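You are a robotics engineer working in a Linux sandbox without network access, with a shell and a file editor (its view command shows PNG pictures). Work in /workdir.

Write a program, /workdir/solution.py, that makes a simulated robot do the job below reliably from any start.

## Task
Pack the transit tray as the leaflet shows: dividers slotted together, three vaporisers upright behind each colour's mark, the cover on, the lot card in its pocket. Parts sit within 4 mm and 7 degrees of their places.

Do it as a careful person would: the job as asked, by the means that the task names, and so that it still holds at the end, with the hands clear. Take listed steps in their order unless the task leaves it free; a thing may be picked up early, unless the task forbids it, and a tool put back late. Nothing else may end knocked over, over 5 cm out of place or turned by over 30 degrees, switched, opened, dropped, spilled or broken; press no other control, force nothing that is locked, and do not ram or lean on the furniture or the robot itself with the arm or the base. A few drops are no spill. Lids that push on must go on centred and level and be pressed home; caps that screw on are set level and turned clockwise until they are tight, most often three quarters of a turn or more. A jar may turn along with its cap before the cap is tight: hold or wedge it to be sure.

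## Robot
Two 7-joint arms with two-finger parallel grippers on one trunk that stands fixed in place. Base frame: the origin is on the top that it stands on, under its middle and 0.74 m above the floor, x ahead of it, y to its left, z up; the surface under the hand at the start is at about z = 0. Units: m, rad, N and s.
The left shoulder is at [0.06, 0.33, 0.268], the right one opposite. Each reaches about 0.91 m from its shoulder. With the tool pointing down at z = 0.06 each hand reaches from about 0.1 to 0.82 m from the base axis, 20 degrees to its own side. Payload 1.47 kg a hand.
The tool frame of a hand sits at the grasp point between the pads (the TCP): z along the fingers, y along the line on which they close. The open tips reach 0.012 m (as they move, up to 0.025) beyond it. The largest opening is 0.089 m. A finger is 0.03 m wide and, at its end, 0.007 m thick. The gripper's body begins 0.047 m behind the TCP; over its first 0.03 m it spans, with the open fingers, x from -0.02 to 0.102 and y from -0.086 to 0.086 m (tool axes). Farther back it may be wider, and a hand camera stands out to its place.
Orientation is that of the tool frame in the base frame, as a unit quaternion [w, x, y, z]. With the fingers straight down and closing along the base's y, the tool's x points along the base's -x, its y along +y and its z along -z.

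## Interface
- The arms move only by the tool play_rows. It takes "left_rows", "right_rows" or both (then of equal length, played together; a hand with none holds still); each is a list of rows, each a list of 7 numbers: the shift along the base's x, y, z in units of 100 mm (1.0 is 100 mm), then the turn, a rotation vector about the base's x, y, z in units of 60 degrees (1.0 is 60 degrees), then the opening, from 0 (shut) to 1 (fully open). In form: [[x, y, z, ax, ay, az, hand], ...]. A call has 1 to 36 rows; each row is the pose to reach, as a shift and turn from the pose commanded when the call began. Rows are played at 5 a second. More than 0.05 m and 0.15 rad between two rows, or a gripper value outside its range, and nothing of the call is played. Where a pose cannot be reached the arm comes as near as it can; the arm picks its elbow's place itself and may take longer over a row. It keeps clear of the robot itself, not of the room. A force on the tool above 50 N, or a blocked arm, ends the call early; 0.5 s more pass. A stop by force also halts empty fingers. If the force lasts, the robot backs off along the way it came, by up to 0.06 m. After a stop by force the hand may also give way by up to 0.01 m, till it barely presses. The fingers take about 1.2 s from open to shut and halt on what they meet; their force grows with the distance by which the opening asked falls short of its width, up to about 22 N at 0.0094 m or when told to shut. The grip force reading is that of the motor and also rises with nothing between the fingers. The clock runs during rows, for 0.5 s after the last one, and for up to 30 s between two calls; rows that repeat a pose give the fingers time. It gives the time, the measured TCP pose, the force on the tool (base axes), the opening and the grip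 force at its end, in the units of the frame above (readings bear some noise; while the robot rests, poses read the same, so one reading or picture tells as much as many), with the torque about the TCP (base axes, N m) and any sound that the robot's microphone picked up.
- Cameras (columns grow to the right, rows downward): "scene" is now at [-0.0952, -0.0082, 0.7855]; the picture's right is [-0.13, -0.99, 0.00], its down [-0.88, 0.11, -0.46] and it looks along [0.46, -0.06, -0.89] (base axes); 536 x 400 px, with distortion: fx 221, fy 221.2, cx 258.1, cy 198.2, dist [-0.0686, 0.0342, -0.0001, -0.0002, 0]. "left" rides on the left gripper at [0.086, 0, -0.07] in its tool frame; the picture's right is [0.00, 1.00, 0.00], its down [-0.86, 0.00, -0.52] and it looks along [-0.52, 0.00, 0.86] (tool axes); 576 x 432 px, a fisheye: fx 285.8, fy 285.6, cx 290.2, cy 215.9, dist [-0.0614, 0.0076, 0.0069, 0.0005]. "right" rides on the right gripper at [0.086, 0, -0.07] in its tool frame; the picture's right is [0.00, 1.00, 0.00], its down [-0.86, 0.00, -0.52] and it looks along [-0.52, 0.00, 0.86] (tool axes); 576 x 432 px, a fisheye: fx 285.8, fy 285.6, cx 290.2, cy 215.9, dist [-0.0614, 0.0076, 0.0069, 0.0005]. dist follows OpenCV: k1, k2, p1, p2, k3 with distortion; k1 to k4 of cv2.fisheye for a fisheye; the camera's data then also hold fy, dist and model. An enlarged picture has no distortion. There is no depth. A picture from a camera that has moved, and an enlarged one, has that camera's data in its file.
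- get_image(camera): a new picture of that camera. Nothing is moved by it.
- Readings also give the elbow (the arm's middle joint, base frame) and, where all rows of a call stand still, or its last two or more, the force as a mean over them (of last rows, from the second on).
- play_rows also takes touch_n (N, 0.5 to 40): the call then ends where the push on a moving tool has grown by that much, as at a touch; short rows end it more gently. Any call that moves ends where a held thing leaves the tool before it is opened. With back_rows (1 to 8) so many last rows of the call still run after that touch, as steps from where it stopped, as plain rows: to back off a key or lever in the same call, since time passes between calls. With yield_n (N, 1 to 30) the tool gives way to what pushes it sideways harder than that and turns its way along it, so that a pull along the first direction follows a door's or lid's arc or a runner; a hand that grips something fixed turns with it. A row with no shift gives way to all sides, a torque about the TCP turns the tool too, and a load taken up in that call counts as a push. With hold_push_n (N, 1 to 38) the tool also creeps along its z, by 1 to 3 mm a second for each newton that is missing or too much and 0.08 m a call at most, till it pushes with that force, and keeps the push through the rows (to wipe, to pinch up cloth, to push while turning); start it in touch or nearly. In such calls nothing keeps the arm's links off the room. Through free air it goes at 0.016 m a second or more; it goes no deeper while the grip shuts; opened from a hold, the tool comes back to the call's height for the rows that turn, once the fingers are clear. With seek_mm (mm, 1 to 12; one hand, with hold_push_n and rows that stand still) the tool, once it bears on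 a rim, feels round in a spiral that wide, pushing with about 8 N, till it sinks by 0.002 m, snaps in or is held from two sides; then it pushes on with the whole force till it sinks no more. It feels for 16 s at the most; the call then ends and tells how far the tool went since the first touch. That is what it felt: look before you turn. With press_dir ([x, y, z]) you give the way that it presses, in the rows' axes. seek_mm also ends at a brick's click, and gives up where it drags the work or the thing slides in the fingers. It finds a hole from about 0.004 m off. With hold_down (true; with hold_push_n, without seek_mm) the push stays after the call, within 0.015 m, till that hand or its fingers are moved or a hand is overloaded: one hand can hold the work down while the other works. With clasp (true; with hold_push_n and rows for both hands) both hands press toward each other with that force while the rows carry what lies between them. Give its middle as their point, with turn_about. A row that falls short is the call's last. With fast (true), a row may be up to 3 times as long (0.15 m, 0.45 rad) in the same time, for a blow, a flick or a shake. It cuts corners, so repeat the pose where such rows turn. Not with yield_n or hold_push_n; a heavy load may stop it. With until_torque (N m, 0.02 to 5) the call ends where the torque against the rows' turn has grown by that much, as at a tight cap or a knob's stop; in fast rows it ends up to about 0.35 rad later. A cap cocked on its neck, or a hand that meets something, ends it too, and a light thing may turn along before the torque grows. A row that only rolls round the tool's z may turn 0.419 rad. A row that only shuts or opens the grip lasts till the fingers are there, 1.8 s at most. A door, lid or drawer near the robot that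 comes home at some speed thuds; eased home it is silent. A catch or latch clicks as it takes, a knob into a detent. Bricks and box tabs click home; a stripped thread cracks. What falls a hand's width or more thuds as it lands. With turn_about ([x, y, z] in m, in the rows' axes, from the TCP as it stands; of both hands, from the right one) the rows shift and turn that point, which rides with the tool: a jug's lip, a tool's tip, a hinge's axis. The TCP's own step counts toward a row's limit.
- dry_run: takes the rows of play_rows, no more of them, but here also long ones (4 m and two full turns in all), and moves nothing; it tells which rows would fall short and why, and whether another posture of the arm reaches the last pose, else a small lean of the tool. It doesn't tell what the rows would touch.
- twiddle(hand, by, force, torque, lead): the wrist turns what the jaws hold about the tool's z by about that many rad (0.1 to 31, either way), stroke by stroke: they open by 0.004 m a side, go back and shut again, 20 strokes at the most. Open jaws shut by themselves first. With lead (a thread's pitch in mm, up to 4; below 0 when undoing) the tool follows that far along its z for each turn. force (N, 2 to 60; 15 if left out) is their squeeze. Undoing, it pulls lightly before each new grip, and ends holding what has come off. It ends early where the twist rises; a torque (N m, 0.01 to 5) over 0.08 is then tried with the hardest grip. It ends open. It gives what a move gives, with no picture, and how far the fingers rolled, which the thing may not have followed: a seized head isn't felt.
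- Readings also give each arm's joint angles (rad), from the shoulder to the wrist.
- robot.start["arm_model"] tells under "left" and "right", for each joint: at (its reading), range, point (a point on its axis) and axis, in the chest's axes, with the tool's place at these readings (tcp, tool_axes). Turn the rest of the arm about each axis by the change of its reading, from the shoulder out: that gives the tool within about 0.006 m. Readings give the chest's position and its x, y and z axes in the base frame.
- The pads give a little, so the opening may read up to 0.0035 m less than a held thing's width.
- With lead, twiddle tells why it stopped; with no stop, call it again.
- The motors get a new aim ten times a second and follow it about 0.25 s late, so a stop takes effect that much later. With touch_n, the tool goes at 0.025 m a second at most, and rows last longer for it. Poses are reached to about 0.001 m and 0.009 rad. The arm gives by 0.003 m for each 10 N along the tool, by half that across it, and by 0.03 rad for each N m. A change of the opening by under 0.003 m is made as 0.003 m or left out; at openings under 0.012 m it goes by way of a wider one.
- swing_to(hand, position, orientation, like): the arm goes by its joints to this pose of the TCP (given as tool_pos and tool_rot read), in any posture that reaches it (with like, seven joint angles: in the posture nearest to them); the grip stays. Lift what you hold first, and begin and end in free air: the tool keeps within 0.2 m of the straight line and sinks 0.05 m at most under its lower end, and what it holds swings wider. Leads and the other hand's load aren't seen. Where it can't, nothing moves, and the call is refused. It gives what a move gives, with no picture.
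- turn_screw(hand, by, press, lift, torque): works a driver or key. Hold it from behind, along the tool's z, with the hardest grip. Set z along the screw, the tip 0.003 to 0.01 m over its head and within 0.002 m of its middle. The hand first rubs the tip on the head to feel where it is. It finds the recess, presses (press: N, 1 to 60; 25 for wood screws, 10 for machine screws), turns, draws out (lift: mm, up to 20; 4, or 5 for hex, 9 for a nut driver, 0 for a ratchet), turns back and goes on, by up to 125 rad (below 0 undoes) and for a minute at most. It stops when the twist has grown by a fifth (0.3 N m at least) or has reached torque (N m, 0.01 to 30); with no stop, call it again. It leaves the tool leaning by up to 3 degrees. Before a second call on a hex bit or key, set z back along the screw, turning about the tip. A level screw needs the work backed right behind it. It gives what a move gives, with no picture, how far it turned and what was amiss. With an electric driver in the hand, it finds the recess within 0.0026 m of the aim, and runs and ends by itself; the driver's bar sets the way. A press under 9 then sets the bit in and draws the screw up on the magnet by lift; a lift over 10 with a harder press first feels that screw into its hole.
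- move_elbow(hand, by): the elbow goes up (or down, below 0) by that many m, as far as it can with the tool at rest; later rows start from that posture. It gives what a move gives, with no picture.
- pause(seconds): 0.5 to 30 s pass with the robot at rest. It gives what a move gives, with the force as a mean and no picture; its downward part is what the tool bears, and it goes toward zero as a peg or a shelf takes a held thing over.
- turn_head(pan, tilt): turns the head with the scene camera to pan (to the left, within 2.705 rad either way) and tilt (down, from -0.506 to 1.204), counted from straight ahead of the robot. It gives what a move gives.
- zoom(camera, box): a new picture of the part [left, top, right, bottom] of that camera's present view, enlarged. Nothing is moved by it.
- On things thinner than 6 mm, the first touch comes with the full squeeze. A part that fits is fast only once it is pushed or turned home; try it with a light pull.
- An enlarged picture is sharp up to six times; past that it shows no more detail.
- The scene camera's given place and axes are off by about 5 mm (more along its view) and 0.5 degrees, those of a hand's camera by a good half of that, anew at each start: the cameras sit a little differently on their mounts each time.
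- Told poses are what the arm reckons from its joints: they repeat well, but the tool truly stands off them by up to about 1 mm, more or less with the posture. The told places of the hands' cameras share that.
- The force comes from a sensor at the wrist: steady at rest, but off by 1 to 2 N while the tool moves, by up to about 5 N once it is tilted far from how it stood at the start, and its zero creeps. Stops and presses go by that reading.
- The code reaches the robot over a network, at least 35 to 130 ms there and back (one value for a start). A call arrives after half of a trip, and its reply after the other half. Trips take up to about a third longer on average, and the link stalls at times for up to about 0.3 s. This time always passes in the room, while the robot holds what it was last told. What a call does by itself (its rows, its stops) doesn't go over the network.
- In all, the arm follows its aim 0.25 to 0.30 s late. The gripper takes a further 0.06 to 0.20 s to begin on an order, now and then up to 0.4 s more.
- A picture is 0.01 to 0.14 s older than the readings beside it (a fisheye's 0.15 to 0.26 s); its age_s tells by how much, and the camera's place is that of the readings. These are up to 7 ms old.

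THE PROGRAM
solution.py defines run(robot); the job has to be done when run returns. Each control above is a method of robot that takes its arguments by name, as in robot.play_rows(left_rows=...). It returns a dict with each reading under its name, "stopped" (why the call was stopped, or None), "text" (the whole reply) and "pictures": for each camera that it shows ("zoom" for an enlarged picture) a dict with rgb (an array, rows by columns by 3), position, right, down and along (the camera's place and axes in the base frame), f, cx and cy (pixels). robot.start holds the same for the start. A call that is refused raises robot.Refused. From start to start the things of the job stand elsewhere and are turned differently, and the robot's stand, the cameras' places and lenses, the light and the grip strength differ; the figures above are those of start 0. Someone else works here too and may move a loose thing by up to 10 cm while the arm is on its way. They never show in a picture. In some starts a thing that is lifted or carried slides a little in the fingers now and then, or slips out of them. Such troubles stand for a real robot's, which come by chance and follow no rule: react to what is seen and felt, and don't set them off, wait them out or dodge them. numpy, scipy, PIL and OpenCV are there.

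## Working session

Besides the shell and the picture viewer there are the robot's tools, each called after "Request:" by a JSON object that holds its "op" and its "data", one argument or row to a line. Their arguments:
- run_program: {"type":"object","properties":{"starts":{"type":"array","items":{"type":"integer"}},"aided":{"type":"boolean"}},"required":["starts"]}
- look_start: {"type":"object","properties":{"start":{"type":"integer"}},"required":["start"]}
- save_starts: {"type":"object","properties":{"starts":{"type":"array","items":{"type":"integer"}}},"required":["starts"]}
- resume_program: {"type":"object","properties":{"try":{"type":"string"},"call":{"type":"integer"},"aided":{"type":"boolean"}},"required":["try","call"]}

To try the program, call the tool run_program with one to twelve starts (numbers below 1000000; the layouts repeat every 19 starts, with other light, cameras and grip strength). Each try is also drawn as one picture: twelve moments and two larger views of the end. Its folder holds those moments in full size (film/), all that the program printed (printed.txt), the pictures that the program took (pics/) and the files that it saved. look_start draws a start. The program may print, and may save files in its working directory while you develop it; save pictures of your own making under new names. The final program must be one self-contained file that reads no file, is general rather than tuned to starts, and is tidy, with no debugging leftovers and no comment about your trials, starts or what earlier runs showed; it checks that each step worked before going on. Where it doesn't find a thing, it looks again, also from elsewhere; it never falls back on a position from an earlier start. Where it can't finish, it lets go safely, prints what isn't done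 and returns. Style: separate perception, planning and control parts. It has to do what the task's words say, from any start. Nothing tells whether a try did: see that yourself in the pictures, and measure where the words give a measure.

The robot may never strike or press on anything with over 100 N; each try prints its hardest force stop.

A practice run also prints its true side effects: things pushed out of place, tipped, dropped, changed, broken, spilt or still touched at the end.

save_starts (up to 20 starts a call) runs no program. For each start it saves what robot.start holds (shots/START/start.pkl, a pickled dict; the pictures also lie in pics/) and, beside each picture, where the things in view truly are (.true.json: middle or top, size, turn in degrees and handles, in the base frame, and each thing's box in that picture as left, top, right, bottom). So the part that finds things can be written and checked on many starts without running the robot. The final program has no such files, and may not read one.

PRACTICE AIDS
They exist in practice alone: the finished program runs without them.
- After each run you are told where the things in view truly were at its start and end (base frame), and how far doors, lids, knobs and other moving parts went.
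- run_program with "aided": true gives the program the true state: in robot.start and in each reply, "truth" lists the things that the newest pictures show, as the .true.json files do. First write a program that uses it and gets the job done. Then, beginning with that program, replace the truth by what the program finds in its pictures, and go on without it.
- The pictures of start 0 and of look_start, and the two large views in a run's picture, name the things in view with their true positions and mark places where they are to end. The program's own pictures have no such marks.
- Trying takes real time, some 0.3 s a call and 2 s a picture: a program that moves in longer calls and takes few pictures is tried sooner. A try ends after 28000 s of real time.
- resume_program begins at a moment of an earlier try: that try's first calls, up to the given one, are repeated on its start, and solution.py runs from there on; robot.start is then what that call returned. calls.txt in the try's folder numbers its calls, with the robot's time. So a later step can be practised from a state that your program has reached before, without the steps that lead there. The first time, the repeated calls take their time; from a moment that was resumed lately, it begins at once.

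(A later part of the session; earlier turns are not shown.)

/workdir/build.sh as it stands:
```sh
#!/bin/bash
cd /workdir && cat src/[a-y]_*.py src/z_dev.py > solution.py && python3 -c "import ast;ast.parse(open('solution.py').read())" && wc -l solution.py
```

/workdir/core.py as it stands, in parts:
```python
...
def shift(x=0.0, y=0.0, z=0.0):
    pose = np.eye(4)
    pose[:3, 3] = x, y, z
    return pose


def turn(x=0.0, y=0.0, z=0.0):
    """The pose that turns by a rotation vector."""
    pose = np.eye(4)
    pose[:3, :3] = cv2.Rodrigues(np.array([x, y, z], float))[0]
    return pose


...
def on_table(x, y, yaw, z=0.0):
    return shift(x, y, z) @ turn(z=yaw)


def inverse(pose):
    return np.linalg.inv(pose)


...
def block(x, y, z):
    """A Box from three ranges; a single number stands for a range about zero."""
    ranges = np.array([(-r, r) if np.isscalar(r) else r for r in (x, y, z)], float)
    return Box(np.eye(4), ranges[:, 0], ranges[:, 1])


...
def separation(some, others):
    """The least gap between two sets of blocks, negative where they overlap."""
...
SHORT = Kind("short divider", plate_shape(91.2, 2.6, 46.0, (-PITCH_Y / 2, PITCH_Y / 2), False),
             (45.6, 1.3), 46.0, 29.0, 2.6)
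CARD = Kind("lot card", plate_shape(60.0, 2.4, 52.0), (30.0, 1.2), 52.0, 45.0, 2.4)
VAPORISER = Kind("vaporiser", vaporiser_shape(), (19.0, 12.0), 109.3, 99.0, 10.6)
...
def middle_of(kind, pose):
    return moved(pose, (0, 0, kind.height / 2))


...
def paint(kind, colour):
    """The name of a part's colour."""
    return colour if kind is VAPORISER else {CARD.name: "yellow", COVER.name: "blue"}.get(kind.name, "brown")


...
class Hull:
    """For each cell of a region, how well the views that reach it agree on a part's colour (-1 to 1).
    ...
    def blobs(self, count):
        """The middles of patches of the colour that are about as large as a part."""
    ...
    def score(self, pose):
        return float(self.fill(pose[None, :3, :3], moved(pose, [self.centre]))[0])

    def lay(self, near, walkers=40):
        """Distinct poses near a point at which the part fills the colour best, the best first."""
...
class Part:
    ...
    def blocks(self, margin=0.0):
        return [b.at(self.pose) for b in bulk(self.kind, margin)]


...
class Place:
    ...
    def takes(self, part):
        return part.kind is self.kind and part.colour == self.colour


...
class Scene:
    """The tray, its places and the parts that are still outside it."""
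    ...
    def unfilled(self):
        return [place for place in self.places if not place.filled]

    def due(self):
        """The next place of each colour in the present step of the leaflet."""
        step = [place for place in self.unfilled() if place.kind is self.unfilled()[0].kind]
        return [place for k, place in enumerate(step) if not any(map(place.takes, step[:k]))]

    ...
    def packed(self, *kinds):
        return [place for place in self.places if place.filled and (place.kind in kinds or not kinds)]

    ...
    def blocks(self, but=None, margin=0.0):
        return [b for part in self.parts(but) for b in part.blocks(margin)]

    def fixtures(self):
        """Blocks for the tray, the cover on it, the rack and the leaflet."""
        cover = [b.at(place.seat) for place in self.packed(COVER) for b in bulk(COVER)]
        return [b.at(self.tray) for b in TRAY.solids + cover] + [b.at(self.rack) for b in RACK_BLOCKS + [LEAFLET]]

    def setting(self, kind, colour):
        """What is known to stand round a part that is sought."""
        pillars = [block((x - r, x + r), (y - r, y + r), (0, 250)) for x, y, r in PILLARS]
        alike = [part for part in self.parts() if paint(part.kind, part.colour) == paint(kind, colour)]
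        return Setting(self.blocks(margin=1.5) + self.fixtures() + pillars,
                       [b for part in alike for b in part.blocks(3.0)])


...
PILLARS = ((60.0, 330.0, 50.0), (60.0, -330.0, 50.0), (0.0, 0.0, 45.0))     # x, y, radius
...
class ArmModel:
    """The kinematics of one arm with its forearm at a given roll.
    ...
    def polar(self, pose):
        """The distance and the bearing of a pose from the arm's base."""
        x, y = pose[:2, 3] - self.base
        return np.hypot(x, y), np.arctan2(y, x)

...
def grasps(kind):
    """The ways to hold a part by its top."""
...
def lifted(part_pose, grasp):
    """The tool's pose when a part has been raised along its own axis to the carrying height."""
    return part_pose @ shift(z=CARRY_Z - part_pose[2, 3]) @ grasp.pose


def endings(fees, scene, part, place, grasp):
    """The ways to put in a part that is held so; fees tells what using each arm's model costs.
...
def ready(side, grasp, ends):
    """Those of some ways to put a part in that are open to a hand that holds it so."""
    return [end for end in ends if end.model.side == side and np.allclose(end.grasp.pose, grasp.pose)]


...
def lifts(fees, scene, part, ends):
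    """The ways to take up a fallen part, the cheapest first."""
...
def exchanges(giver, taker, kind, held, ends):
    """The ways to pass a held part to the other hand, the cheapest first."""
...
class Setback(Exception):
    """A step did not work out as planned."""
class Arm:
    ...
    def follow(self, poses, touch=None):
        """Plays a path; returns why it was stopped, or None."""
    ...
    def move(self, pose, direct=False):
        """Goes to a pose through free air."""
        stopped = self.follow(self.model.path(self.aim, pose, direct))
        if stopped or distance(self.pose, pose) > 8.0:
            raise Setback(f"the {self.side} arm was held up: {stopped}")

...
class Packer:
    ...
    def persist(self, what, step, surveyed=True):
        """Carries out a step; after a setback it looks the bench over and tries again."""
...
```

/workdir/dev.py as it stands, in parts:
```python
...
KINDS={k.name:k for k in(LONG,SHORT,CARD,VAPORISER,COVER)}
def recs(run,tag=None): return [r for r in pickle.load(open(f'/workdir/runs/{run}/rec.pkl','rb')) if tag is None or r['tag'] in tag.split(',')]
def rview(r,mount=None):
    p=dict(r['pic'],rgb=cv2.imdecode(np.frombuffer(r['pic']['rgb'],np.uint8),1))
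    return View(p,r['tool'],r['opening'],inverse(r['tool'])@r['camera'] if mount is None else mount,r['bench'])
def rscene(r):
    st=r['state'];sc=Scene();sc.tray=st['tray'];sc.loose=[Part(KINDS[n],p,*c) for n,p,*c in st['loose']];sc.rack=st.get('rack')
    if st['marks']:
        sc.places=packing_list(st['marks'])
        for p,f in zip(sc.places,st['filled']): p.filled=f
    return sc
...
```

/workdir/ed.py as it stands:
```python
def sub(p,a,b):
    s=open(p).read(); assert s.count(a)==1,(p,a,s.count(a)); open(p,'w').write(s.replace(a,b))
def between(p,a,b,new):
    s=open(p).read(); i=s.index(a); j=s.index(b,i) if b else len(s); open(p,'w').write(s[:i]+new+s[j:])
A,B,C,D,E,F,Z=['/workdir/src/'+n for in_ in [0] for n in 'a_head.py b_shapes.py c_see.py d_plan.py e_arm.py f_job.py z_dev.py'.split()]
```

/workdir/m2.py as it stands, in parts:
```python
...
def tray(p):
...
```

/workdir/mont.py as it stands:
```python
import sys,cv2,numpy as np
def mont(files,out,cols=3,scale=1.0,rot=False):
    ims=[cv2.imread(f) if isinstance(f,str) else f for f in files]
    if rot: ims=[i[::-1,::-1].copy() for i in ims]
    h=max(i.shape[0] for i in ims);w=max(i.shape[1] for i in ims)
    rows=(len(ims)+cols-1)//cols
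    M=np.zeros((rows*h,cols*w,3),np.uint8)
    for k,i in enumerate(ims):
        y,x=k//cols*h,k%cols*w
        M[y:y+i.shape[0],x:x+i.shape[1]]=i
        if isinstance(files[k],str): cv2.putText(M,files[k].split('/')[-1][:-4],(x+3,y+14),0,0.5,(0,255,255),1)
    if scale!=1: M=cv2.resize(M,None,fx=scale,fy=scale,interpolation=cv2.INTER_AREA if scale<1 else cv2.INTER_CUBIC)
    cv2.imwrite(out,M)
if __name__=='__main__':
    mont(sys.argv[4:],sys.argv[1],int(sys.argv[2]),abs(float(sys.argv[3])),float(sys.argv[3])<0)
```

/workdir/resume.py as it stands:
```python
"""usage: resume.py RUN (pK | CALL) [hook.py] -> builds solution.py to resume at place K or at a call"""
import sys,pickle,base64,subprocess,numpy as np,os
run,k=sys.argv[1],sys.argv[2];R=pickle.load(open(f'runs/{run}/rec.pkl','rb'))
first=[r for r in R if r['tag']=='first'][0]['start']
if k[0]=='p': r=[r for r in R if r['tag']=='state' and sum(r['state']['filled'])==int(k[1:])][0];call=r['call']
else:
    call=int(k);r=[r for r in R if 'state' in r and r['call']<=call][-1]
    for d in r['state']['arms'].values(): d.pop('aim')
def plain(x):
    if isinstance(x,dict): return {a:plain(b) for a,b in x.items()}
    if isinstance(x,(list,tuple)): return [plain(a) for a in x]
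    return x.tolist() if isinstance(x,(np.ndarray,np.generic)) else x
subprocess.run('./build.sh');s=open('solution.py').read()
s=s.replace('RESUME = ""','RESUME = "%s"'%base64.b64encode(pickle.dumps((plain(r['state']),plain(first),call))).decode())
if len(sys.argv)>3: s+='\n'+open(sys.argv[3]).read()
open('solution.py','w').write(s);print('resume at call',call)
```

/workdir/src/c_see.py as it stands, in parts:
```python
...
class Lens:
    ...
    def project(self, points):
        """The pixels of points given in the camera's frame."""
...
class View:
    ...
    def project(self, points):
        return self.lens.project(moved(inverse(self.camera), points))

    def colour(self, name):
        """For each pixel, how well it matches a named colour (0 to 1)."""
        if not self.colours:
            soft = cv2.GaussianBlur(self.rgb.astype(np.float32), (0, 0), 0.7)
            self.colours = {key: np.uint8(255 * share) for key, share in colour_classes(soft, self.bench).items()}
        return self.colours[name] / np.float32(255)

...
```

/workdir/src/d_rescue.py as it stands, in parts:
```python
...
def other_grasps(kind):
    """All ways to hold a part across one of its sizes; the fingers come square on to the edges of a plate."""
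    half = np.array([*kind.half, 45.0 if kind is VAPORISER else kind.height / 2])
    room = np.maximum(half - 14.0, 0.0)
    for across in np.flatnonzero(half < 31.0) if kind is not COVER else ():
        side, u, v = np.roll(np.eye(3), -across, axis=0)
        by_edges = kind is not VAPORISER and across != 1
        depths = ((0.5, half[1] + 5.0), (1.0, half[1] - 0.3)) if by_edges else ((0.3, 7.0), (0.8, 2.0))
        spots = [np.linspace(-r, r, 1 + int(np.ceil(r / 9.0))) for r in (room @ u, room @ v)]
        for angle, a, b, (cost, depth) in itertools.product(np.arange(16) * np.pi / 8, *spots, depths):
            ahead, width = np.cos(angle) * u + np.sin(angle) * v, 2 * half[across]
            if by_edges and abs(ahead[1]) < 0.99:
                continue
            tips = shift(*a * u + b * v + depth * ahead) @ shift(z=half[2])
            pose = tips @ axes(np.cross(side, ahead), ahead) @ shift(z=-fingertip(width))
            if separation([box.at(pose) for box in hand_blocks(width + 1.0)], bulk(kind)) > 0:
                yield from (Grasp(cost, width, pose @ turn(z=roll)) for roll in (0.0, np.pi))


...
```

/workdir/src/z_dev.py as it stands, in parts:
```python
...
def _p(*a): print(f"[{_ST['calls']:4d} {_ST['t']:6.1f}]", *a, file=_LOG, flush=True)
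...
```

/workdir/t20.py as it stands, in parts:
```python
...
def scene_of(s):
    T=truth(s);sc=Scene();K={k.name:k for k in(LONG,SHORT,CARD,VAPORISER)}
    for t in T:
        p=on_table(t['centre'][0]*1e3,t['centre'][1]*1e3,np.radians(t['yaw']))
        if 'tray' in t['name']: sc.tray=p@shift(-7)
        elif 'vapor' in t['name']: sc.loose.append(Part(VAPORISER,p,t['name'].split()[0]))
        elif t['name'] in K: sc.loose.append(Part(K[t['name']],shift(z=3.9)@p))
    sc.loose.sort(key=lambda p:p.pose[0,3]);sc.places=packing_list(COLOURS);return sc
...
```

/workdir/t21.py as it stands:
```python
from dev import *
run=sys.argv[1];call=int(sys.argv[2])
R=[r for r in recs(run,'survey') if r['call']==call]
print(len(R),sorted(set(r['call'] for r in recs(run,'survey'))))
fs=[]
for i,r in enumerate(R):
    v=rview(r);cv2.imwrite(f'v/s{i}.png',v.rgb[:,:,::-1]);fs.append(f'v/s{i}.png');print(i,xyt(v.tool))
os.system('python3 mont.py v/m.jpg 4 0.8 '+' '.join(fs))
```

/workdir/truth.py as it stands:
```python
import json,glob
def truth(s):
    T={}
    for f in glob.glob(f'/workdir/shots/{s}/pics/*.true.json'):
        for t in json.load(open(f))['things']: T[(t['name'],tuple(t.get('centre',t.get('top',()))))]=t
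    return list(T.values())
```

```bash
cd /workdir && cat > t29.py <<'E'
from t20 import *
rng=np.random.default_rng(int(sys.argv[1]))
for s in (0,6,9,14,15,3):
  st=pickle.load(open(f'shots/{s}/start.pkl','rb'));M={x:(ArmModel(st,x),ArmModel(st,x,2.8)) for x in('left','right')}
  def fees(pose): return {m:0.8*bool(m.forearm) for p,r in M.values() for m in ([p,r] if p.polar(pose)[0]<280 else [p])}
  for ip in (0,3,7,18):
    sc=scene_of(s);pl=sc.places[ip];plates=[p for p in sc.loose if p.kind is not VAPORISER];p0=plates[0].pose
    y=plates[-1].pose[:3,3]-p0[:3,3];sc.rack=on_table(*p0[:2,3],np.arctan2(-y[0],y[1]))
    for q in sc.places[:ip]:
        q.filled=True;c=[p for p in sc.loose if q.takes(p)]
        if c: sc.loose.remove(c[0])
    if pl.kind is CARD: sc.loose=[p for p in sc.loose if p.kind is CARD]
    c=[p for p in sc.loose if pl.takes(p)]
    if not c: continue
    part=c[0];home=part.pose;k=part.kind
    while True:
        pose=on_table(*(home[:2,3]+rng.normal(size=2)*70),rng.uniform(-3.2,3.2),k.half[1])@turn(x=np.pi/2)@shift(z=-k.height/2)
        part.pose=pose
        if separation(part.blocks(),sc.blocks(but=part)+sc.fixtures())>0.5 and min(np.hypot(*(middle_of(k,pose)[:2]-p[:2])) for p in PILLARS)>110: break
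    t=time.time();ends=sorted((e for g in grasps(k)[:2] for e in endings(fees(sc.tray@pl.seat),sc,part,pl,g)),key=lambda e:e.cost)
    L=lifts(fees(pose),sc,part,ends);out='%d %-16s %s n=%d'%(s,pl,middle_of(k,pose)[:2].round(),len(L))
    if L:
        side,g=L[0].model.side,L[0].grasp;out+=' %s w%.0f c%.1f %.0fs'%(side,g.width,L[0].cost,time.time()-t)
        for _ in range(4):
            if any(r.cost<ends[0].cost+4 for r in ready(side,g,ends)): out+=' DONE';break
            o='left' if side=='right' else 'right';t=time.time();X=exchanges(M[side][0],M[o][0],k,g,ends)
            if not X: out+=' NOX';break
            side,g=o,X[0].grasp;out+=' | %s w%.0f c%.1f %.0fs'%(side,g.width,X[0].cost,time.time()-t)
    print(out,flush=True)
E
timeout 570 python3 t29.py 0
```

```text
0 long divider     [326.  62.] n=8 right w46 c3.0 1s | left w3 c0.2 0s DONE
0 short divider    [ 410. -151.] n=20 left w46 c7.0 1s | right w3 c2.3 3s | left w3 c0.0 0s DONE
0 pink vaporiser   [535. 253.] n=80 left w38 c3.1 3s | right w11 c0.0 0s DONE
0 lot card         [446.  41.] n=22 left w60 c3.0 1s | right w2 c0.2 0s DONE
6 long divider     [ 289. -474.] n=40 right w46 c4.3 2s | left w3 c1.9 0s DONE
6 short divider    [ 396. -341.] n=4 right w46 c8.4 1s | left w3 c3.1 2s | right w3 c0.8 0s DONE
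6 pink vaporiser   [491.  85.] n=56 left w38 c2.3 2s | right w11 c0.6 0s DONE
6 lot card         [ 668. -200.] n=0
9 long divider     [ 353. -176.] n=12 left w46 c3.0 1s | right w3 c0.0 0s DONE
9 short divider    [ 426. -145.] n=6 left w46 c7.0 0s | right w3 c2.5 2s | left w3 c0.0 0s DONE
9 pink vaporiser   [324. 179.] n=28 right w38 c3.0 1s | left w11 c0.0 0s DONE
9 lot card         [345.  72.] n=14 left w60 c3.0 0s | right w2 c0.8 0s DONE
14 long divider     [ 354. -563.] n=20 right w46 c7.0 1s | left w3 c3.1 3s | right w3 c0.8 1s DONE
14 short divider    [ 473. -410.] n=10 right w46 c8.5 1s | left w3 c3.1 2s | right w3 c0.8 0s DONE
14 pink vaporiser   [530. -45.] n=72 left w38 c2.9 1s | right w11 c0.8 0s DONE
14 lot card         [ 469. -163.] n=17 left w60 c3.9 0s | right w2 c0.0 0s DONE
15 long divider     [ 399. -333.] n=8 right w46 c7.4 1s | left w3 c3.3 3s | right w3 c0.8 0s DONE
15 short divider    [ 417. -360.] n=10 right w46 c7.0 1s | left w3 c3.1 2s | right w3 c0.8 0s DONE
15 pink vaporiser   [427. -17.] n=60 left w38 c2.4 1s | right w11 c0.8 0s DONE
15 lot card         [ 430. -126.] n=24 left w60 c3.0 0s | right w2 c1.7 0s DONE
3 long divider     [ 380. -225.] n=30 left w46 c3.0 1s | right w3 c0.0 0s DONE
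3 short divider    [ 502. -218.] n=8 right w46 c7.0 0s | left w3 c3.1 2s | right w3 c0.8 0s DONE
3 pink vaporiser   [466. 268.] n=52 left w38 c2.9 2s | right w11 c0.5 0s DONE
3 lot card         [ 325. -199.] n=6 left w60 c5.1 0s | right w2 c0.0 0s DONE
```

```bash
cd /workdir && python3 - <<'E'
from ed import *
R='/workdir/src/d_rescue.py'
sub(R,'''    room = np.maximum(half - 14.0, 0.0)
''','')
sub(R,'''        spots = [np.linspace''','''        room = np.maximum(half - (7.0 if by_edges else 14.0), 0.0)
        spots = [np.linspace''')
E
cat > h5.py <<'E'

# practice only: lets go of chosen parts in mid-air, to have fallen parts to work on
DROPS = {0, 2, 5, 6}; STOP_AT = 7; SEED = 1
_pick = Packer.pick
def _dropping(self, place):
    route = _pick(self, place); k = sum(p.filled for p in self.scene.places)
    if k not in DROPS: return route
    DROPS.discard(k); arm = self.load.arm
    rng = np.random.default_rng([SEED, k, int(abs(self.scene.tray[0, 3]) // 7)])
    path = arm.model.path(arm.aim, lifted(self.scene.tray @ route.release, route.grasp))
    n = int(len(path) * rng.uniform(0.0, 0.75))
    arm.follow(path[:max(n, 1)])
    arm.move(shift(*rng.normal(size=2) * 8, 0) @ arm.aim @ turn(*rng.normal(size=3) * 0.1), True)
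    arm.opening = route.grasp.width + 25
    arm.follow([arm.aim] * 2); arm.follow([shift(z=20) @ arm.aim])
    _p("DROPPED", place, "at", (arm.aim @ inverse(route.grasp.pose))[:3, 3]); self.load = None
    raise Setback("practice drop")
Packer.pick = _dropping
_unfilled = Scene.unfilled
def _fill(self):
    while len(self.scene.packed()) < STOP_AT and self.scene.unfilled():
        if not self.persist(self.scene.due()[0], self.transfer): print("not done:", self.scene.due()[0]); return
    print("packed", len(self.scene.packed()))
Packer.fill = _fill
E
python3 resume.py 015_start38 p0 h5.py; grep -n "rack" src/z_dev.py | cut -c1-120; python3 - <<'E'
import pickle
r=[r for r in pickle.load(open('/workdir/runs/015_start38/rec.pkl','rb')) if r['tag']=='state'][0];print(r['state'].keys(),r['state']['loose'][0][2:])
E
grep -c . runs/016_start60/log.txt; grep -m1 ===== runs/016_start*/log.txt
```

```text
2270 solution.py
resume at call 81
30:    return dict(tray=P.scene.tray, rack=P.scene.rack, busy=P.busy, loose=[(p.kind.name, p.pose, p.colour, p.slot, p.s
107:    P.scene.loose = [Part(K[n], np.array(p), *c) for n, p, *c in st["loose"]]; P.scene.rack = None if st.get("rack")
dict_keys(['tray', 'busy', 'loose', 'marks', 'filled', 'arms']) ('',)
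181
runs/016_start60/log.txt:[  80  133.8] ===== long divider
runs/016_start61/log.txt:[  80  131.2] ===== long divider
runs/016_start62/log.txt:[  80  131.6] ===== long divider
runs/016_start63/log.txt:[  73  122.1] ===== long divider
runs/016_start64/log.txt:[  79  132.3] ===== long divider
runs/016_start65/log.txt:[  80  128.0] ===== long divider
runs/016_start67/log.txt:[  80  132.8] ===== long divider
runs/016_start69/log.txt:[  80  147.1] ===== long divider
runs/016_start70/log.txt:[  68  118.1] ===== long divider
runs/016_start72/log.txt:[  69  116.8] ===== long divider
runs/016_start74/log.txt:[  69  112.6] ===== long divider
runs/016_start75/log.txt:[  80  130.6] ===== long divider
```

```bash
cd /workdir && ./build.sh && cat h5.py >> solution.py
```

```text
2270 solution.py
```

Request:
{"op": "run_program", "data": {
  "starts": [0,14,9,3],
  "aided": true
}}

```text
start 0: the program ran to its end; ended at 1232 s after 726 calls; force stops 0; side effects: none; picture: runs/021_start0/film.png
truly, at the start (base frame, m): transit tray middle [0.286, -0.068, 0.019], turned -86.0 degrees; long divider middle [0.379, -0.056, 0.027], turned -91.0 degrees; long divider middle [0.403, -0.057, 0.027], turned -91.0 degrees; short divider middle [0.427, -0.057, 0.027], turned -91.0 degrees; short divider middle [0.451, -0.057, 0.027], turned -91.0 degrees; short divider middle [0.475, -0.057, 0.027], turned -91.0 degrees; lot card middle [0.499, -0.058, 0.03], turned -91.0 degrees; pink vaporiser middle [0.5, 0.184, 0.055], turned -63.0 degrees; pink vaporiser middle [0.354, 0.175, 0.055], turned -67.0 degrees; pink vaporiser middle [0.12, 0.176, 0.055], turned -114.0 degrees; orange vaporiser middle [0.431, 0.159, 0.055], turned -120.0 degrees; orange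 vaporiser middle [0.13, 0.044, 0.055], turned -59.0 degrees; orange vaporiser middle [0.127, 0.111, 0.055], turned 14.0 degrees; white vaporiser middle [0.217, 0.146, 0.055], turned -90.0 degrees; white vaporiser middle [0.492, 0.028, 0.055], turned -108.0 degrees; white vaporiser middle [0.473, 0.094, 0.055], turned -88.0 degrees
truly, at the end (base frame, m): transit tray middle [0.288, -0.067, 0.019], turned -86.0 degrees; long divider middle [0.302, -0.059, 0.027], turned 94.0 degrees; long divider middle [0.273, -0.061, 0.027], turned -86.0 degrees; short divider middle [0.287, -0.06, 0.027], turned -176.0 degrees; short divider middle [0.285, -0.018, 0.027], turned 4.0 degrees; short divider middle [0.29, -0.103, 0.027], turned 4.0 degrees; lot card middle [0.498, -0.058, 0.03], turned -90.0 degrees; pink vaporiser middle [0.284, 0.003, 0.059], turned 94.0 degrees; pink vaporiser middle [0.351, 0.046, 0.019], turned 0.0 degrees; pink vaporiser middle [0.203, 0.014, 0.012], turned 173.0 degrees; orange vaporiser middle [0.285, -0.038, 0.059], turned -86.0 degrees; orange vaporiser middle [0.13, 0.044, 0.055], turned -59.0 degrees; orange vaporiser middle [0.127, 0.111, 0.055], turned 14.0 degrees; white vaporiser middle [0.217, 0.146, 0.055], turned -90.0 degrees; white vaporiser middle [0.492, 0.028, 0.055], turned -108.0 degrees; white vaporiser middle [0.473, 0.094, 0.055], turned -88.0 degrees
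long divider: practice drop
short divider: practice drop
pink vaporiser: practice drop
pink vaporiser: practice drop
pink vaporiser: it is not where it was
packed 7

start 14: the program ran to its end; ended at 769 s after 432 calls; force stops 0; side effects: none; picture: runs/021_start14/film.png
truly, at the start (base frame, m): transit tray middle [0.242, -0.287, 0.019], turned -66.0 degrees; long divider middle [0.372, -0.29, 0.027], turned -90.0 degrees; long divider middle [0.396, -0.29, 0.027], turned -90.0 degrees; short divider middle [0.42, -0.29, 0.027], turned -90.0 degrees; short divider middle [0.444, -0.29, 0.027], turned -90.0 degrees; short divider middle [0.468, -0.29, 0.027], turned -90.0 degrees; lot card middle [0.492, -0.29, 0.03], turned -90.0 degrees; pink vaporiser middle [0.506, 0.008, 0.055], turned -111.0 degrees; pink vaporiser middle [0.378, -0.042, 0.055], turned -78.0 degrees; pink vaporiser middle [0.192, -0.046, 0.055], turned -130.0 degrees; orange vaporiser middle [0.471, -0.109, 0.055], turned -67.0 degrees; orange vaporiser middle [0.197, -0.116, 0.055], turned -116.0 degrees; orange vaporiser middle [0.253, -0.086, 0.055], turned -119.0 degrees; white vaporiser middle [0.308, -0.046, 0.055], turned -74.0 degrees; white vaporiser middle [0.451, -0.191, 0.055], turned -111.0 degrees; white vaporiser middle [0.409, -0.1, 0.055], turned -84.0 degrees
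truly, at the end (base frame, m): transit tray middle [0.242, -0.287, 0.019], turned -66.0 degrees; long divider middle [0.338, -0.307, 0.016], turned -87.0 degrees; long divider middle [0.253, -0.275, 0.027], turned -66.0 degrees; short divider middle [0.42, -0.29, 0.027], turned -90.0 degrees; short divider middle [0.444, -0.29, 0.027], turned -90.0 degrees; short divider middle [0.468, -0.29, 0.027], turned -90.0 degrees; lot card middle [0.492, -0.29, 0.03], turned -90.0 degrees; pink vaporiser middle [0.506, 0.008, 0.055], turned -111.0 degrees; pink vaporiser middle [0.378, -0.042, 0.055], turned -78.0 degrees; pink vaporiser middle [0.192, -0.046, 0.055], turned -130.0 degrees; orange vaporiser middle [0.471, -0.109, 0.055], turned -67.0 degrees; orange vaporiser middle [0.197, -0.116, 0.055], turned -116.0 degrees; orange vaporiser middle [0.253, -0.086, 0.055], turned -119.0 degrees; white vaporiser middle [0.308, -0.046, 0.055], turned -74.0 degrees; white vaporiser middle [0.451, -0.191, 0.055], turned -111.0 degrees; white vaporiser middle [0.409, -0.1, 0.055], turned -84.0 degrees
long divider: practice drop
long divider: it can't be found
long divider: it can't be found
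long divider: it can't be found
long divider: it can't be found
long divider: it can't be found
long divider: it can't be found
not done: long divider

start 9: the program ran to its end; ended at 737 s after 446 calls; force stops 0; side effects: none; picture: runs/021_start9/film.png
truly, at the start (base frame, m): transit tray middle [0.224, -0.08, 0.019], turned -99.0 degrees; long divider middle [0.332, -0.07, 0.027], turned -90.0 degrees; long divider middle [0.356, -0.07, 0.027], turned -90.0 degrees; short divider middle [0.38, -0.07, 0.027], turned -90.0 degrees; short divider middle [0.404, -0.07, 0.027], turned -90.0 degrees; short divider middle [0.428, -0.07, 0.027], turned -90.0 degrees; lot card middle [0.452, -0.07, 0.03], turned -90.0 degrees; pink vaporiser middle [0.443, 0.252, 0.055], turned -78.0 degrees; pink vaporiser middle [0.303, 0.17, 0.055], turned -96.0 degrees; pink vaporiser middle [0.109, 0.118, 0.055], turned -82.0 degrees; orange vaporiser middle [0.454, 0.157, 0.055], turned -102.0 degrees; orange vaporiser middle [0.115, -0.017, 0.055], turned -76.0 degrees; orange vaporiser middle [0.166, 0.141, 0.055], turned -120.0 degrees; white vaporiser middle [0.254, 0.176, 0.055], turned -85.0 degrees; white vaporiser middle [0.299, 0.079, 0.055], turned -79.0 degrees; white vaporiser middle [0.373, 0.13, 0.055], turned -110.0 degrees
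truly, at the end (base frame, m): transit tray middle [0.223, -0.081, 0.019], turned -99.0 degrees; long divider middle [0.302, -0.072, 0.013], turned -98.0 degrees; long divider middle [0.239, -0.077, 0.027], turned -99.0 degrees; short divider middle [0.38, -0.07, 0.027], turned -90.0 degrees; short divider middle [0.404, -0.07, 0.027], turned -90.0 degrees; short divider middle [0.428, -0.07, 0.027], turned -90.0 degrees; lot card middle [0.452, -0.07, 0.03], turned -90.0 degrees; pink vaporiser middle [0.443, 0.252, 0.055], turned -78.0 degrees; pink vaporiser middle [0.303, 0.17, 0.055], turned -96.0 degrees; pink vaporiser middle [0.109, 0.118, 0.055], turned -82.0 degrees; orange vaporiser middle [0.454, 0.157, 0.055], turned -102.0 degrees; orange vaporiser middle [0.115, -0.017, 0.055], turned -76.0 degrees; orange vaporiser middle [0.166, 0.141, 0.055], turned -120.0 degrees; white vaporiser middle [0.254, 0.176, 0.055], turned -85.0 degrees; white vaporiser middle [0.299, 0.079, 0.055], turned -79.0 degrees; white vaporiser middle [0.373, 0.13, 0.055], turned -110.0 degrees
long divider: practice drop
long divider: it can't be found
long divider: it can't be found
long divider: it can't be found
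long divider: it can't be found
long divider: it can't be found
long divider: it can't be found
not done: long divider

start 3: the program ran to its end; ended at 495 s after 292 calls; force stops 0; side effects: none; picture: runs/021_start3/film.png
truly, at the start (base frame, m): transit tray middle [0.241, -0.108, 0.019], turned 60.0 degrees; long divider middle [0.377, -0.137, 0.027], turned -80.0 degrees; long divider middle [0.4, -0.133, 0.027], turned -80.0 degrees; short divider middle [0.424, -0.128, 0.027], turned -80.0 degrees; short divider middle [0.447, -0.124, 0.027], turned -80.0 degrees; short divider middle [0.471, -0.12, 0.027], turned -80.0 degrees; lot card middle [0.495, -0.115, 0.03], turned -80.0 degrees; pink vaporiser middle [0.448, 0.269, 0.055], turned -124.0 degrees; pink vaporiser middle [0.367, 0.17, 0.055], turned -72.0 degrees; pink vaporiser middle [0.186, 0.211, 0.055], turned -117.0 degrees; orange vaporiser middle [0.434, 0.184, 0.055], turned -96.0 degrees; orange vaporiser middle [0.188, 0.12, 0.055], turned -74.0 degrees; orange vaporiser middle [0.22, 0.045, 0.055], turned -74.0 degrees; white vaporiser middle [0.27, 0.161, 0.055], turned -111.0 degrees; white vaporiser middle [0.357, 0.101, 0.055], turned -83.0 degrees; white vaporiser middle [0.407, 0.053, 0.055], turned -99.0 degrees
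truly, at the end (base frame, m): transit tray middle [0.243, -0.106, 0.019], turned 59.0 degrees; long divider middle [0.341, -0.119, 0.023], turned -88.0 degrees; long divider middle [0.227, -0.104, 0.027], turned 59.0 degrees; short divider middle [0.424, -0.128, 0.027], turned -80.0 degrees; short divider middle [0.447, -0.124, 0.027], turned -80.0 degrees; short divider middle [0.471, -0.12, 0.027], turned -80.0 degrees; lot card middle [0.495, -0.115, 0.03], turned -80.0 degrees; pink vaporiser middle [0.448, 0.269, 0.055], turned -124.0 degrees; pink vaporiser middle [0.367, 0.17, 0.055], turned -72.0 degrees; pink vaporiser middle [0.186, 0.211, 0.055], turned -117.0 degrees; orange vaporiser middle [0.434, 0.184, 0.055], turned -96.0 degrees; orange vaporiser middle [0.188, 0.12, 0.055], turned -74.0 degrees; orange vaporiser middle [0.22, 0.045, 0.055], turned -74.0 degrees; white vaporiser middle [0.27, 0.161, 0.055], turned -111.0 degrees; white vaporiser middle [0.357, 0.101, 0.055], turned -83.0 degrees; white vaporiser middle [0.407, 0.053, 0.055], turned -99.0 degrees
long divider: practice drop
long divider: it can't be found
long divider: it can't be found
long divider: it can't be found
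long divider: it can't be found
long divider: it can't be found
long divider: it can't be found
not done: long divider
```

```bash
cd /workdir; cat > rl.sh <<'E'
#!/bin/bash
# rescue log lines of a run
grep -E "DROP|seek|stray|lift |exchange|SETBACK|STOP [a-z]|DRY|REFUSED|SHORT|Error|gripped|sight|pressed" runs/$1/log.txt | awk '/seek|stray|lift |exchange|DROP|SETBACK/{n=4} n>0{print; n--; next} /STOP|Error|SHORT/{print}' | cut -c1-${2:-210}
E
chmod +x rl.sh; ./rl.sh 021_start0; for s in 14 9 3; do echo == $s; ./rl.sh 021_start$s | grep -E "seek|stray|DROP" | head -7; done
```

```text
[  95  152.4] DROPPED long divider at [349.9 -63.2 155.1]
[  95  152.4] SETBACK practice drop
[ 147  235.9] seek  long divider 4 mid [352.  -63.3  23.1] z [-0.0, -0.0, 1.0] from guess 9 mm 2 deg q 0.90 ('TRUE', [-0.0, -0.7, -0.1], 'tilt', 0, 'vs 0')
[ 147  235.9] stray long divider 120 7.5
[ 147  235.9] lift left 0.0 cost 7.5 w 2.6 at [353.9  10.6 -91.4] z 50 tilt 0 tips [-73.9   0.   25. ] dir [ 0.  0. -1.]
[ 156  255.8] gripped 2.3 18.7 [ 0.  -0.3 -0.3]
[ 159  261.5] exchange cost 2.3 w 2.6 tips [67.4  0.  11.3] dir [-0.9  0.  -0.4] giver [310.   76.3 296.4] [ 0.  -0.6 -0.8] taker [ 0.   0.6 -0.8]
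[ 175  279.9] seek  long divider 3 mid [309.6   0.7 315.6] z [-0.0, 0.56, 0.83] from guess 1 mm 0 deg q 0.92 ('TRUE', [0.4, -0.7, -0.6], 'tilt', 34, 'vs 34')
[ 179  290.9] gripped 2.3 [-0.4  0.3  0. ] [-0.1 -0.1  0.1]
[ 182  297.1] exchange cost 0.0 w 2.6 tips [ 0.  0. 20.] dir [ 0.  0. -1.] giver [310.  -44.2 345.1] [ 0.   0.6 -0.8] taker [ 0.  -0.6 -0.8]
[ 198  315.8] seek  long divider 3 mid [310.9  31.3 296.9] z [0.0, 0.56, 0.83] from guess 1 mm 0 deg q 0.93 ('TRUE', [-0.9, -0.3, 0.1], 'tilt', 34, 'vs 34')
[ 202  326.6] gripped 2.3 [-0.1  0.2  0.7] [-0.1 -0.3 -0.2]
[ 212  339.5] sight hold [-0.2  0.3  0.  -0.   0.  -0.1] q 0.91 tray [ 0.8  0.6 -0.2] q 0.74
[ 216  346.0] sight hold [-0.  0.  0.  0.  0. -0.] q 0.86 tray [-0.4  0.  -0. ] q 0.80
[ 222  358.2]   lowered STOP at [ 0.6  0.1  0.7 -0.1  0.1  0.1] F [-0.3  0.3  0.5] T [-6.  -0.6  1. ] w 2.3
[ 279  455.9] DROPPED short divider at [359.3 -64.  156. ]
[ 279  455.9] SETBACK practice drop
[ 331  538.1] seek  short divider 4 mid [383.1 -76.9  19.5] z [0.91, -0.42, -0.0] from guess 1 mm 9 deg q 0.91 ('TRUE', [-0.1, -1.1, -0.5], 'tilt', 90, 'vs 90')
[ 331  538.1] stray short divider 16 5.2
[ 333  548.2] lift left 0.0 cost 5.2 w 46.0 at [399.6 -42.   64.9] z 42 tilt 0 tips [38.6 -2.7 23. ] dir [-0. -1.  0.]
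[ 341  563.9] gripped 46.0 21.7 [ 0.  -0.2  0.1]
[ 344  569.9] exchange cost 0.0 w 2.6 tips [ 0. -0. 29.] dir [ 0. -0. -1.] giver [329.   18.6 325.6] [-0.  -0.7 -0.7] taker [-0.   0.7 -0.7]
[ 360  587.4] seek  short divider 3 mid [288.4   3.1 312.8] z [0.06, -0.7, 0.71] from guess 1 mm 0 deg q 0.95 ('TRUE', [0.6, -0.1, 0.2], 'tilt', 45, 'vs 45')
[ 364  597.8] gripped 2.3 [0.3 0.6 0.2] [ 0.2 -0.1  1.1]
[ 374  610.2] sight hold [-0.1 -0.3 -0.   0.   0.   0.1] q 0.71 tray [ 0.3 -0.7  0.4] q 0.86
[ 378  616.1] sight hold [ 0.  -0.1 -0.   0.   0.   0.2] q 0.84 tray [ 0.4  0.1 -0. ] q 0.98
[ 474  792.8] DROPPED pink vaporiser at [365.8 125.9 158.6]
[ 474  792.8] SETBACK practice drop
[ 527  879.8] seek pink vaporiser 4 mid [350.2  46.5  18.9] z [0.0, -1.0, -0.0] from guess 3 mm 16 deg q 0.72 ('TRUE', [0.8, -0.5, 0.1], 'tilt', 90, 'vs 90')
[ 527  879.8] stray pink vaporiser 0 0.0
[ 539  906.2] gripped 10.8 21.8 [-0.4  0.   0.3]
[ 544  919.0] sight hold [ 0.   0.2  0.  -0.   0.  -0. ] q 0.87 tray [ 0.8  1.2 -0. ] q 0.80
[ 546  929.8]   lowered STOP at [-0.1 -0.5  0.4 -0.  -0.1  0.1] F [-0.3  0.7  1.1] T [ -8.8 -13.5   1. ] w 10.8
[ 550  933.6] stray pink vaporiser 0 0.0
[ 561  949.7] gripped 10.8 21.6 [-0.6 -0.5  0.2]
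[ 566  958.4] DROPPED pink vaporiser at [185.9 101.  155.1]
[ 566  958.4] SETBACK practice drop
[ 618 1043.3] seek pink vaporiser 4 mid [202.9  14.3  12.1] z [-0.13, -0.99, -0.01] from guess 2 mm 22 deg q 0.75 ('TRUE', [0.1, -0.3, -0.1], 'tilt', 90, 'vs 90')
[ 618 1043.3] stray pink vaporiser 0 0.0
[ 626 1057.5] SETBACK it is not where it was
[ 679 1145.8] seek pink vaporiser 4 mid [203.1  14.4  12.1] z [-0.13, -0.99, -0.01] from guess 2 mm 19 deg q 0.73 ('TRUE', [-0.1, -0.4, -0.1], 'tilt', 90, 'vs 90')
[ 704 1183.7] seek pink vaporiser 4 mid [350.2  46.5  18.8] z [0.0, -1.0, 0.0] from guess 4 mm 16 deg q 0.79 ('TRUE', [0.8, -0.5, 0.2], 'tilt', 90, 'vs 90')
[ 704 1183.7] stray pink vaporiser 0 0.0
[ 704 1183.7] stray pink vaporiser 0 0.0
[ 715 1208.2] gripped 10.8 21.9 [ 0.3 -0.3  0.3]
[ 719 1214.2] sight hold [-0.  -0.3  0.1  0.  -0.  -0. ] q 0.95 tray [-0.5 -0.8  0.3] q 0.79
== 14
[  80  140.7] DROPPED long divider at [ 358.  -309.8  155.7]
[ 133  228.8] seek  long divider 4 mid [ 335.  -305.8   16.5] z [-0.7, -0.02, 0.71] from guess 3 mm 10 deg q 0.65 ('TRUE', [2.0, -1.2, 0.5], 'tilt', 44, 'vs 44')
[ 133  228.8] stray long divider 0 0.0
[ 166  293.9] stray long divider 0 0.0
[ 219  387.4] seek  long divider 4 mid [ 335.5 -306.    15.5] z [-0.76, -0.04, 0.64] from guess 2 mm 167 deg q 0.57 ('TRUE', [2.5, -1.0, 0.5], 'tilt', 50, 'vs 50')
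[ 219  387.4] stray long divider 0 0.0
[ 272  480.2] seek  long divider 4 mid [ 335.6 -306.    15.5] z [-0.76, -0.04, 0.65] from guess 2 mm 12 deg q 0.62 ('TRUE', [2.4, -1.0, 0.5], 'tilt', 50, 'vs 50')
== 9
[  95  152.3] DROPPED long divider at [324.7 -74.2 155. ]
[ 147  233.5] seek  long divider 4 mid [302.8 -72.2  13.3] z [-0.87, 0.12, -0.48] from guess 2 mm 175 deg q 0.91 ('TRUE', [0.2, -0.8, -0.3], 'tilt', 119, 'vs 119')
[ 147  233.5] stray long divider 0 0.0
[ 180  291.8] stray long divider 0 0.0
[ 233  377.4] seek  long divider 4 mid [302.5 -72.1  12.8] z [-0.85, 0.12, -0.52] from guess 1 mm 174 deg q 0.92 ('TRUE', [-0.5, 0.1, 0.2], 'tilt', 121, 'vs 121')
[ 233  377.4] stray long divider 0 0.0
[ 286  465.7] seek  long divider 4 mid [303.  -72.1  12.2] z [-0.88, 0.12, -0.46] from guess 1 mm 171 deg q 0.80 ('TRUE', [-1.0, 0.1, 0.8], 'tilt', 121, 'vs 118')
== 3
[  96  151.4] DROPPED long divider at [ 341.2 -119.7  155.1]
```

```bash
cd /workdir && grep -vE "route|examine" runs/021_start3/log.txt | sed -n 7,30p | cut -c1-200; python3 mont.py v/m.jpg 4 0.9 $(ls runs/021_start14/o0133_seek* | head -2) $(ls runs/021_start9/o0147_seek* | head -2) $(ls runs/021_start0/o0527_seek* | head -2)  $(ls runs/021_start0/o0618_seek* | head -2); cp v/m.jpg v/m1.jpg; python3 t21.py 021_start3 $(grep survey runs/021_start3/log.txt | sed -n 2p | sed 's/\[ *\([0-9]*\).*/\1/') > /dev/null; python3 mont.py v/m2.jpg 3 1 v/s2.png v/s3.png v/s4.png v/s6.png v/s7.png v/s0.png
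```

```text
[  96  151.4] DROPPED long divider at [ 341.2 -119.7  155.1]
[  96  151.4] SETBACK practice drop
[ 124  181.2] survey 8 tray [ 238.4 -114.2   59.2] l(401,-133) s(425,-129) s(448,-124) s(472,-120) l(496,-116) c(338,-305) p(451,270) p(370,168) p(188,212) o(438,185) o(222,46) o(190,122) w(360,100) w
[ 124  181.2] ===== long divider
[ 134  218.7] gripped 2.3 25.0 [ 0.1  0.1 -0.1]
[ 138  227.7] sight hold [-0.5 -0.9 -0.   0.  -0.  -0.2] q 0.87 tray [-0.9  0.   0. ] q 0.64
[ 142  234.0] sight hold [ 0.   0.  -0.  -0.   0.  -0.1] q 0.84 tray [-0.2 -0.  -0.1] q 0.57
[ 145  239.0]   toe  at [-1.  -0.1 33.3 -0.1  3.8  0.1] F [ 0.1  0.2 -0.2] T [-2.9  2.9 -0. ] w 2.3
[ 146  240.4]   slid  at [ 0.  -0.4 34.9 -0.2  4.2  0. ] F [-3.   0.3  0.2] T [2.6 7.4 3. ] w 2.3
[ 147  243.0]   heel  at [ 1.8 -0.  27.   0.1 -0.1 -0.1] F [-2.7 -0.3  0.2] T [-4.3  9.1 -4. ] w 2.3
[ 148  246.1]   lowered STOP at [ 1.  -0.5  0.7  0.3  0.2 -0. ] F [-0.8  0.6  0.8] T [-7.7  1.2 -2. ] w 2.3
[ 153  258.3] pressed True 0.5 [-0.6  0.1  0.7]
[ 156  260.9] confirm [ 1.7  0.1 -0.3] q 0.89
[ 156  260.9] ===== long divider
[ 156  260.9] SETBACK it can't be found
[ 184  292.6] survey 8 tray [ 237.8 -115.1   59.1] s(424,-129) s(447,-125) s(471,-121) l(494,-117) c(338,-305) p(451,270) p(370,168) p(188,212) o(437,185) o(222,46) o(190,122) w(360,100) w(273,161) w(
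[ 184  292.6] ===== long divider
[ 184  292.6] SETBACK it can't be found
[ 211  343.2] survey 8 tray [ 237.8 -115.1   59.1] s(424,-129) s(447,-125) s(471,-121) l(494,-117) c(338,-305) p(370,168) p(451,270) p(188,212) o(437,184) o(222,46) o(190,121) w(360,100) w(272,161) w(
[ 211  343.2] ===== long divider
[ 211  343.2] SETBACK it can't be found
[ 238  393.2] survey 8 tray [ 237.8 -115.1   59.1] s(424,-129) s(447,-125) s(471,-121) l(494,-117) c(338,-305) p(370,168) p(452,271) p(188,212) o(437,185) o(222,46) o(190,121) w(359,100) w(410,53) w(2
[ 238  393.2] ===== long divider
[ 238  393.2] SETBACK it can't be found
```

View /workdir/v/m1.jpg

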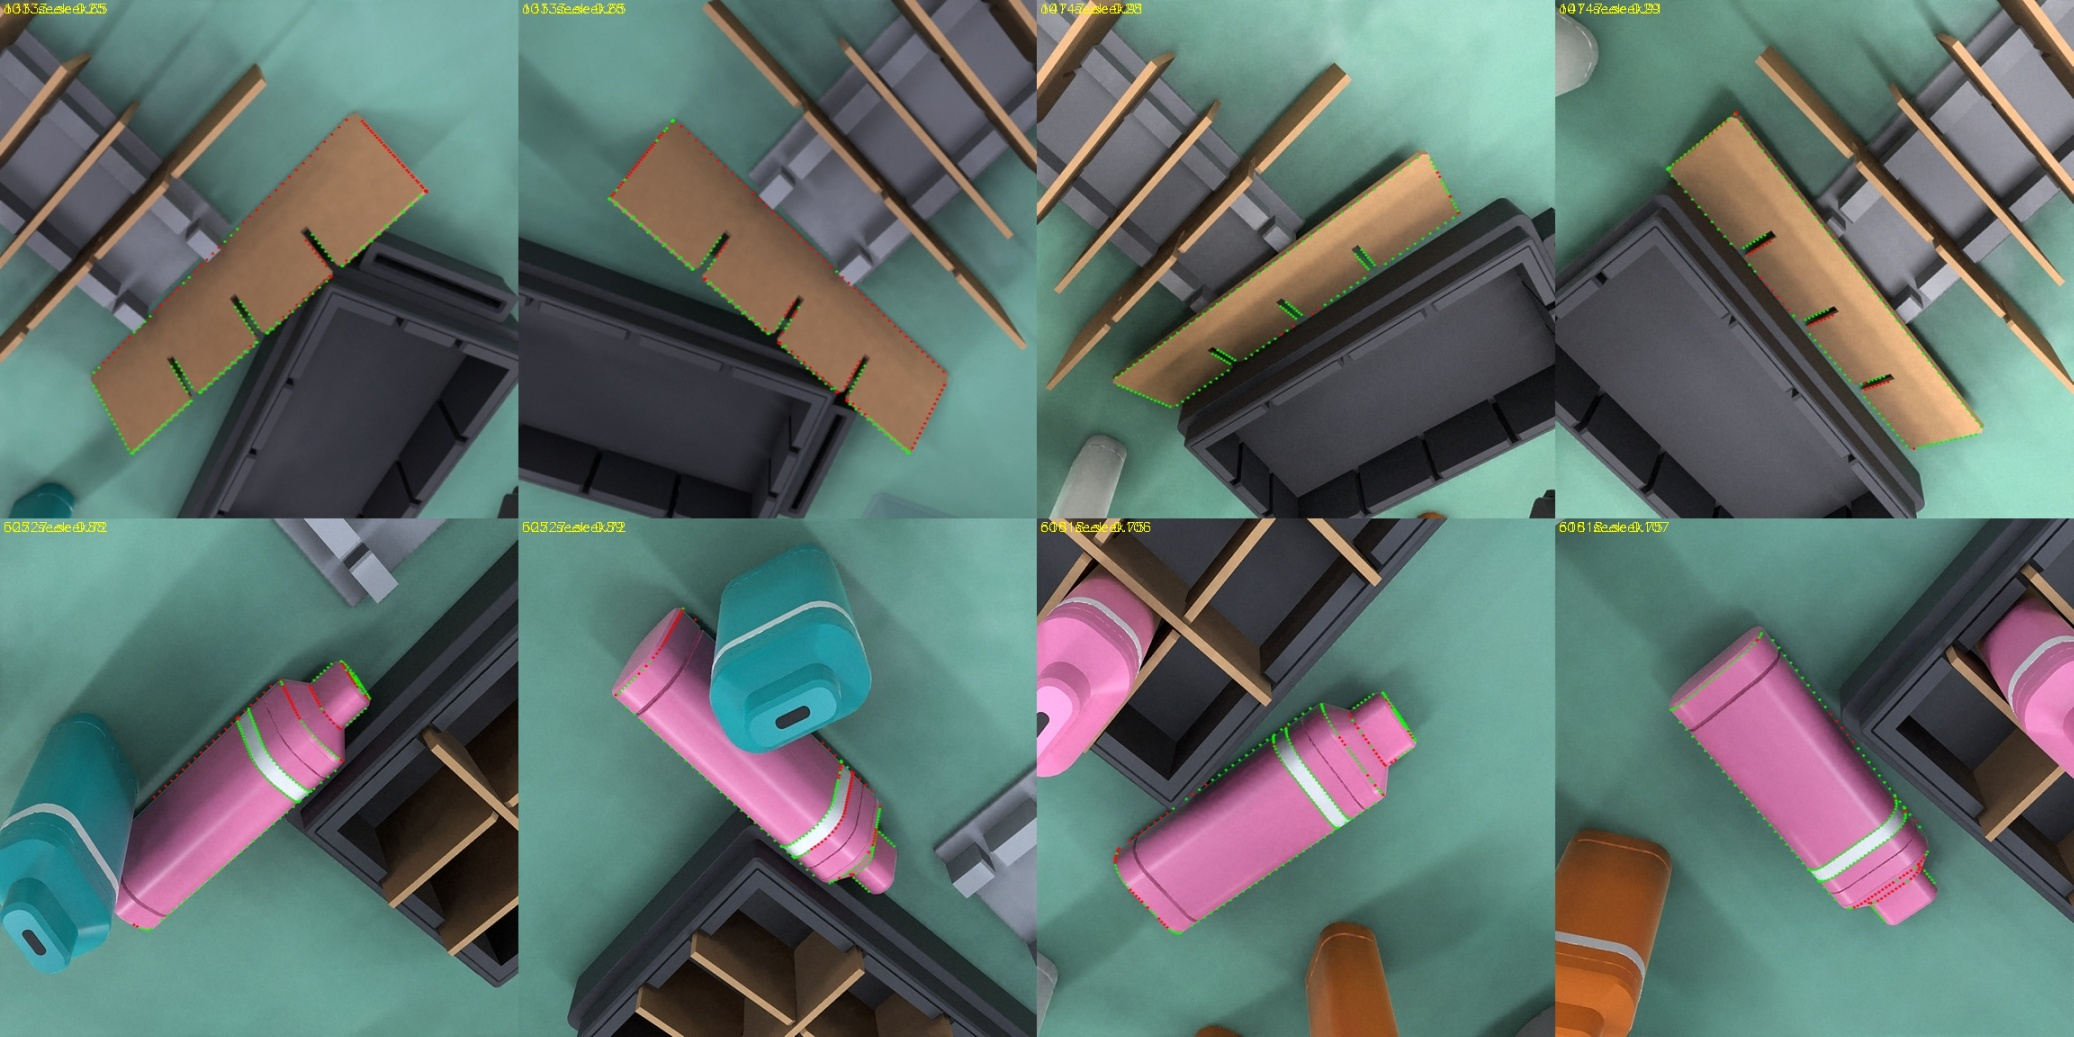

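```bash
cd /workdir && cat > t30.py <<'E'
from dev import *
run,call=sys.argv[1],int(sys.argv[2]);kind=KINDS[sys.argv[3]];col=sys.argv[4] if len(sys.argv)>4 else ''
rs=[r for r in recs(run,'survey') if r['call']==call];V=[rview(r) for r in rs];sc=rscene(rs[0]);S=sc.setting(kind,col)
region=block((0,640),(sc.tray[1,3]-400,sc.tray[1,3]+520),(0,150));H=Hull(V,kind,col,S,region,4.0)
for b in H.blobs(10):
    p=H.lay(b,16)[0];print(b,middle_of(kind,p),p[:3,2],'%.2f'%H.score(p))
top=cv2.resize(np.uint8(255*np.clip(H.values.max(2),0,1))[::-1,::-1],None,fx=4,fy=4,interpolation=0)
mid=np.array(eval(os.environ.get('AT','(341,-119,23)')));ims=[]
for v in sorted(V,key=lambda v:np.linalg.norm(v.eye-mid))[:4]:
    u,w=v.project(mid).astype(int);c=lambda im:cv2.resize(cv2.copyMakeBorder(im,80,80,80,80,0)[w:w+160,u:u+160],(320,320))
    ims.append(np.vstack([c(v.rgb[:,:,::-1]),c(cv2.cvtColor(np.uint8(255*v.colour(paint(kind,col))),8))]))
cv2.imwrite('v/m.jpg',np.hstack(ims+[cv2.cvtColor(top,8)[:640,200:800]]))
E
python3 t30.py 021_start3 124 "long divider"
```

```text
[ 304.   -514.15   20.  ] [ 312.57 -500.35   27.95] [-0.    0.07 -1.  ] -0.10
[436.   177.85  76.  ] [451.25 210.85  66.55] [ 0.01 -0.5  -0.87] -0.08
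[ 364.   -454.15   64.  ] [ 359.54 -372.92   59.18] [0.   0.09 1.  ] 0.06
[ 44.   401.85 112.  ] [ 51.26 344.45  73.42] [0.9  0.05 0.43] 0.01
[ 564.   -174.15   60.  ] [ 592.32 -148.91   49.11] [ 0.45 -0.13  0.88] 0.05
[200.   117.85  80.  ] [200.49 124.01  59.18] [-0.26 -0.13 -0.96] -0.13
[228.    49.85  80.  ] [228.54  65.83  53.8 ] [ 0.1  -0.35 -0.93] -0.13
[ 496.   -114.15   56.  ] [563.73 -85.66  21.18] [0.5  0.12 0.85] 0.00
[564.   -70.15  88.  ] [578.81 -91.6   39.17] [-0.33 -0.15 -0.93] 0.06
[560.   125.85  56.  ] [603.39 110.21  93.22] [-0.16  0.06  0.99] 0.00
```

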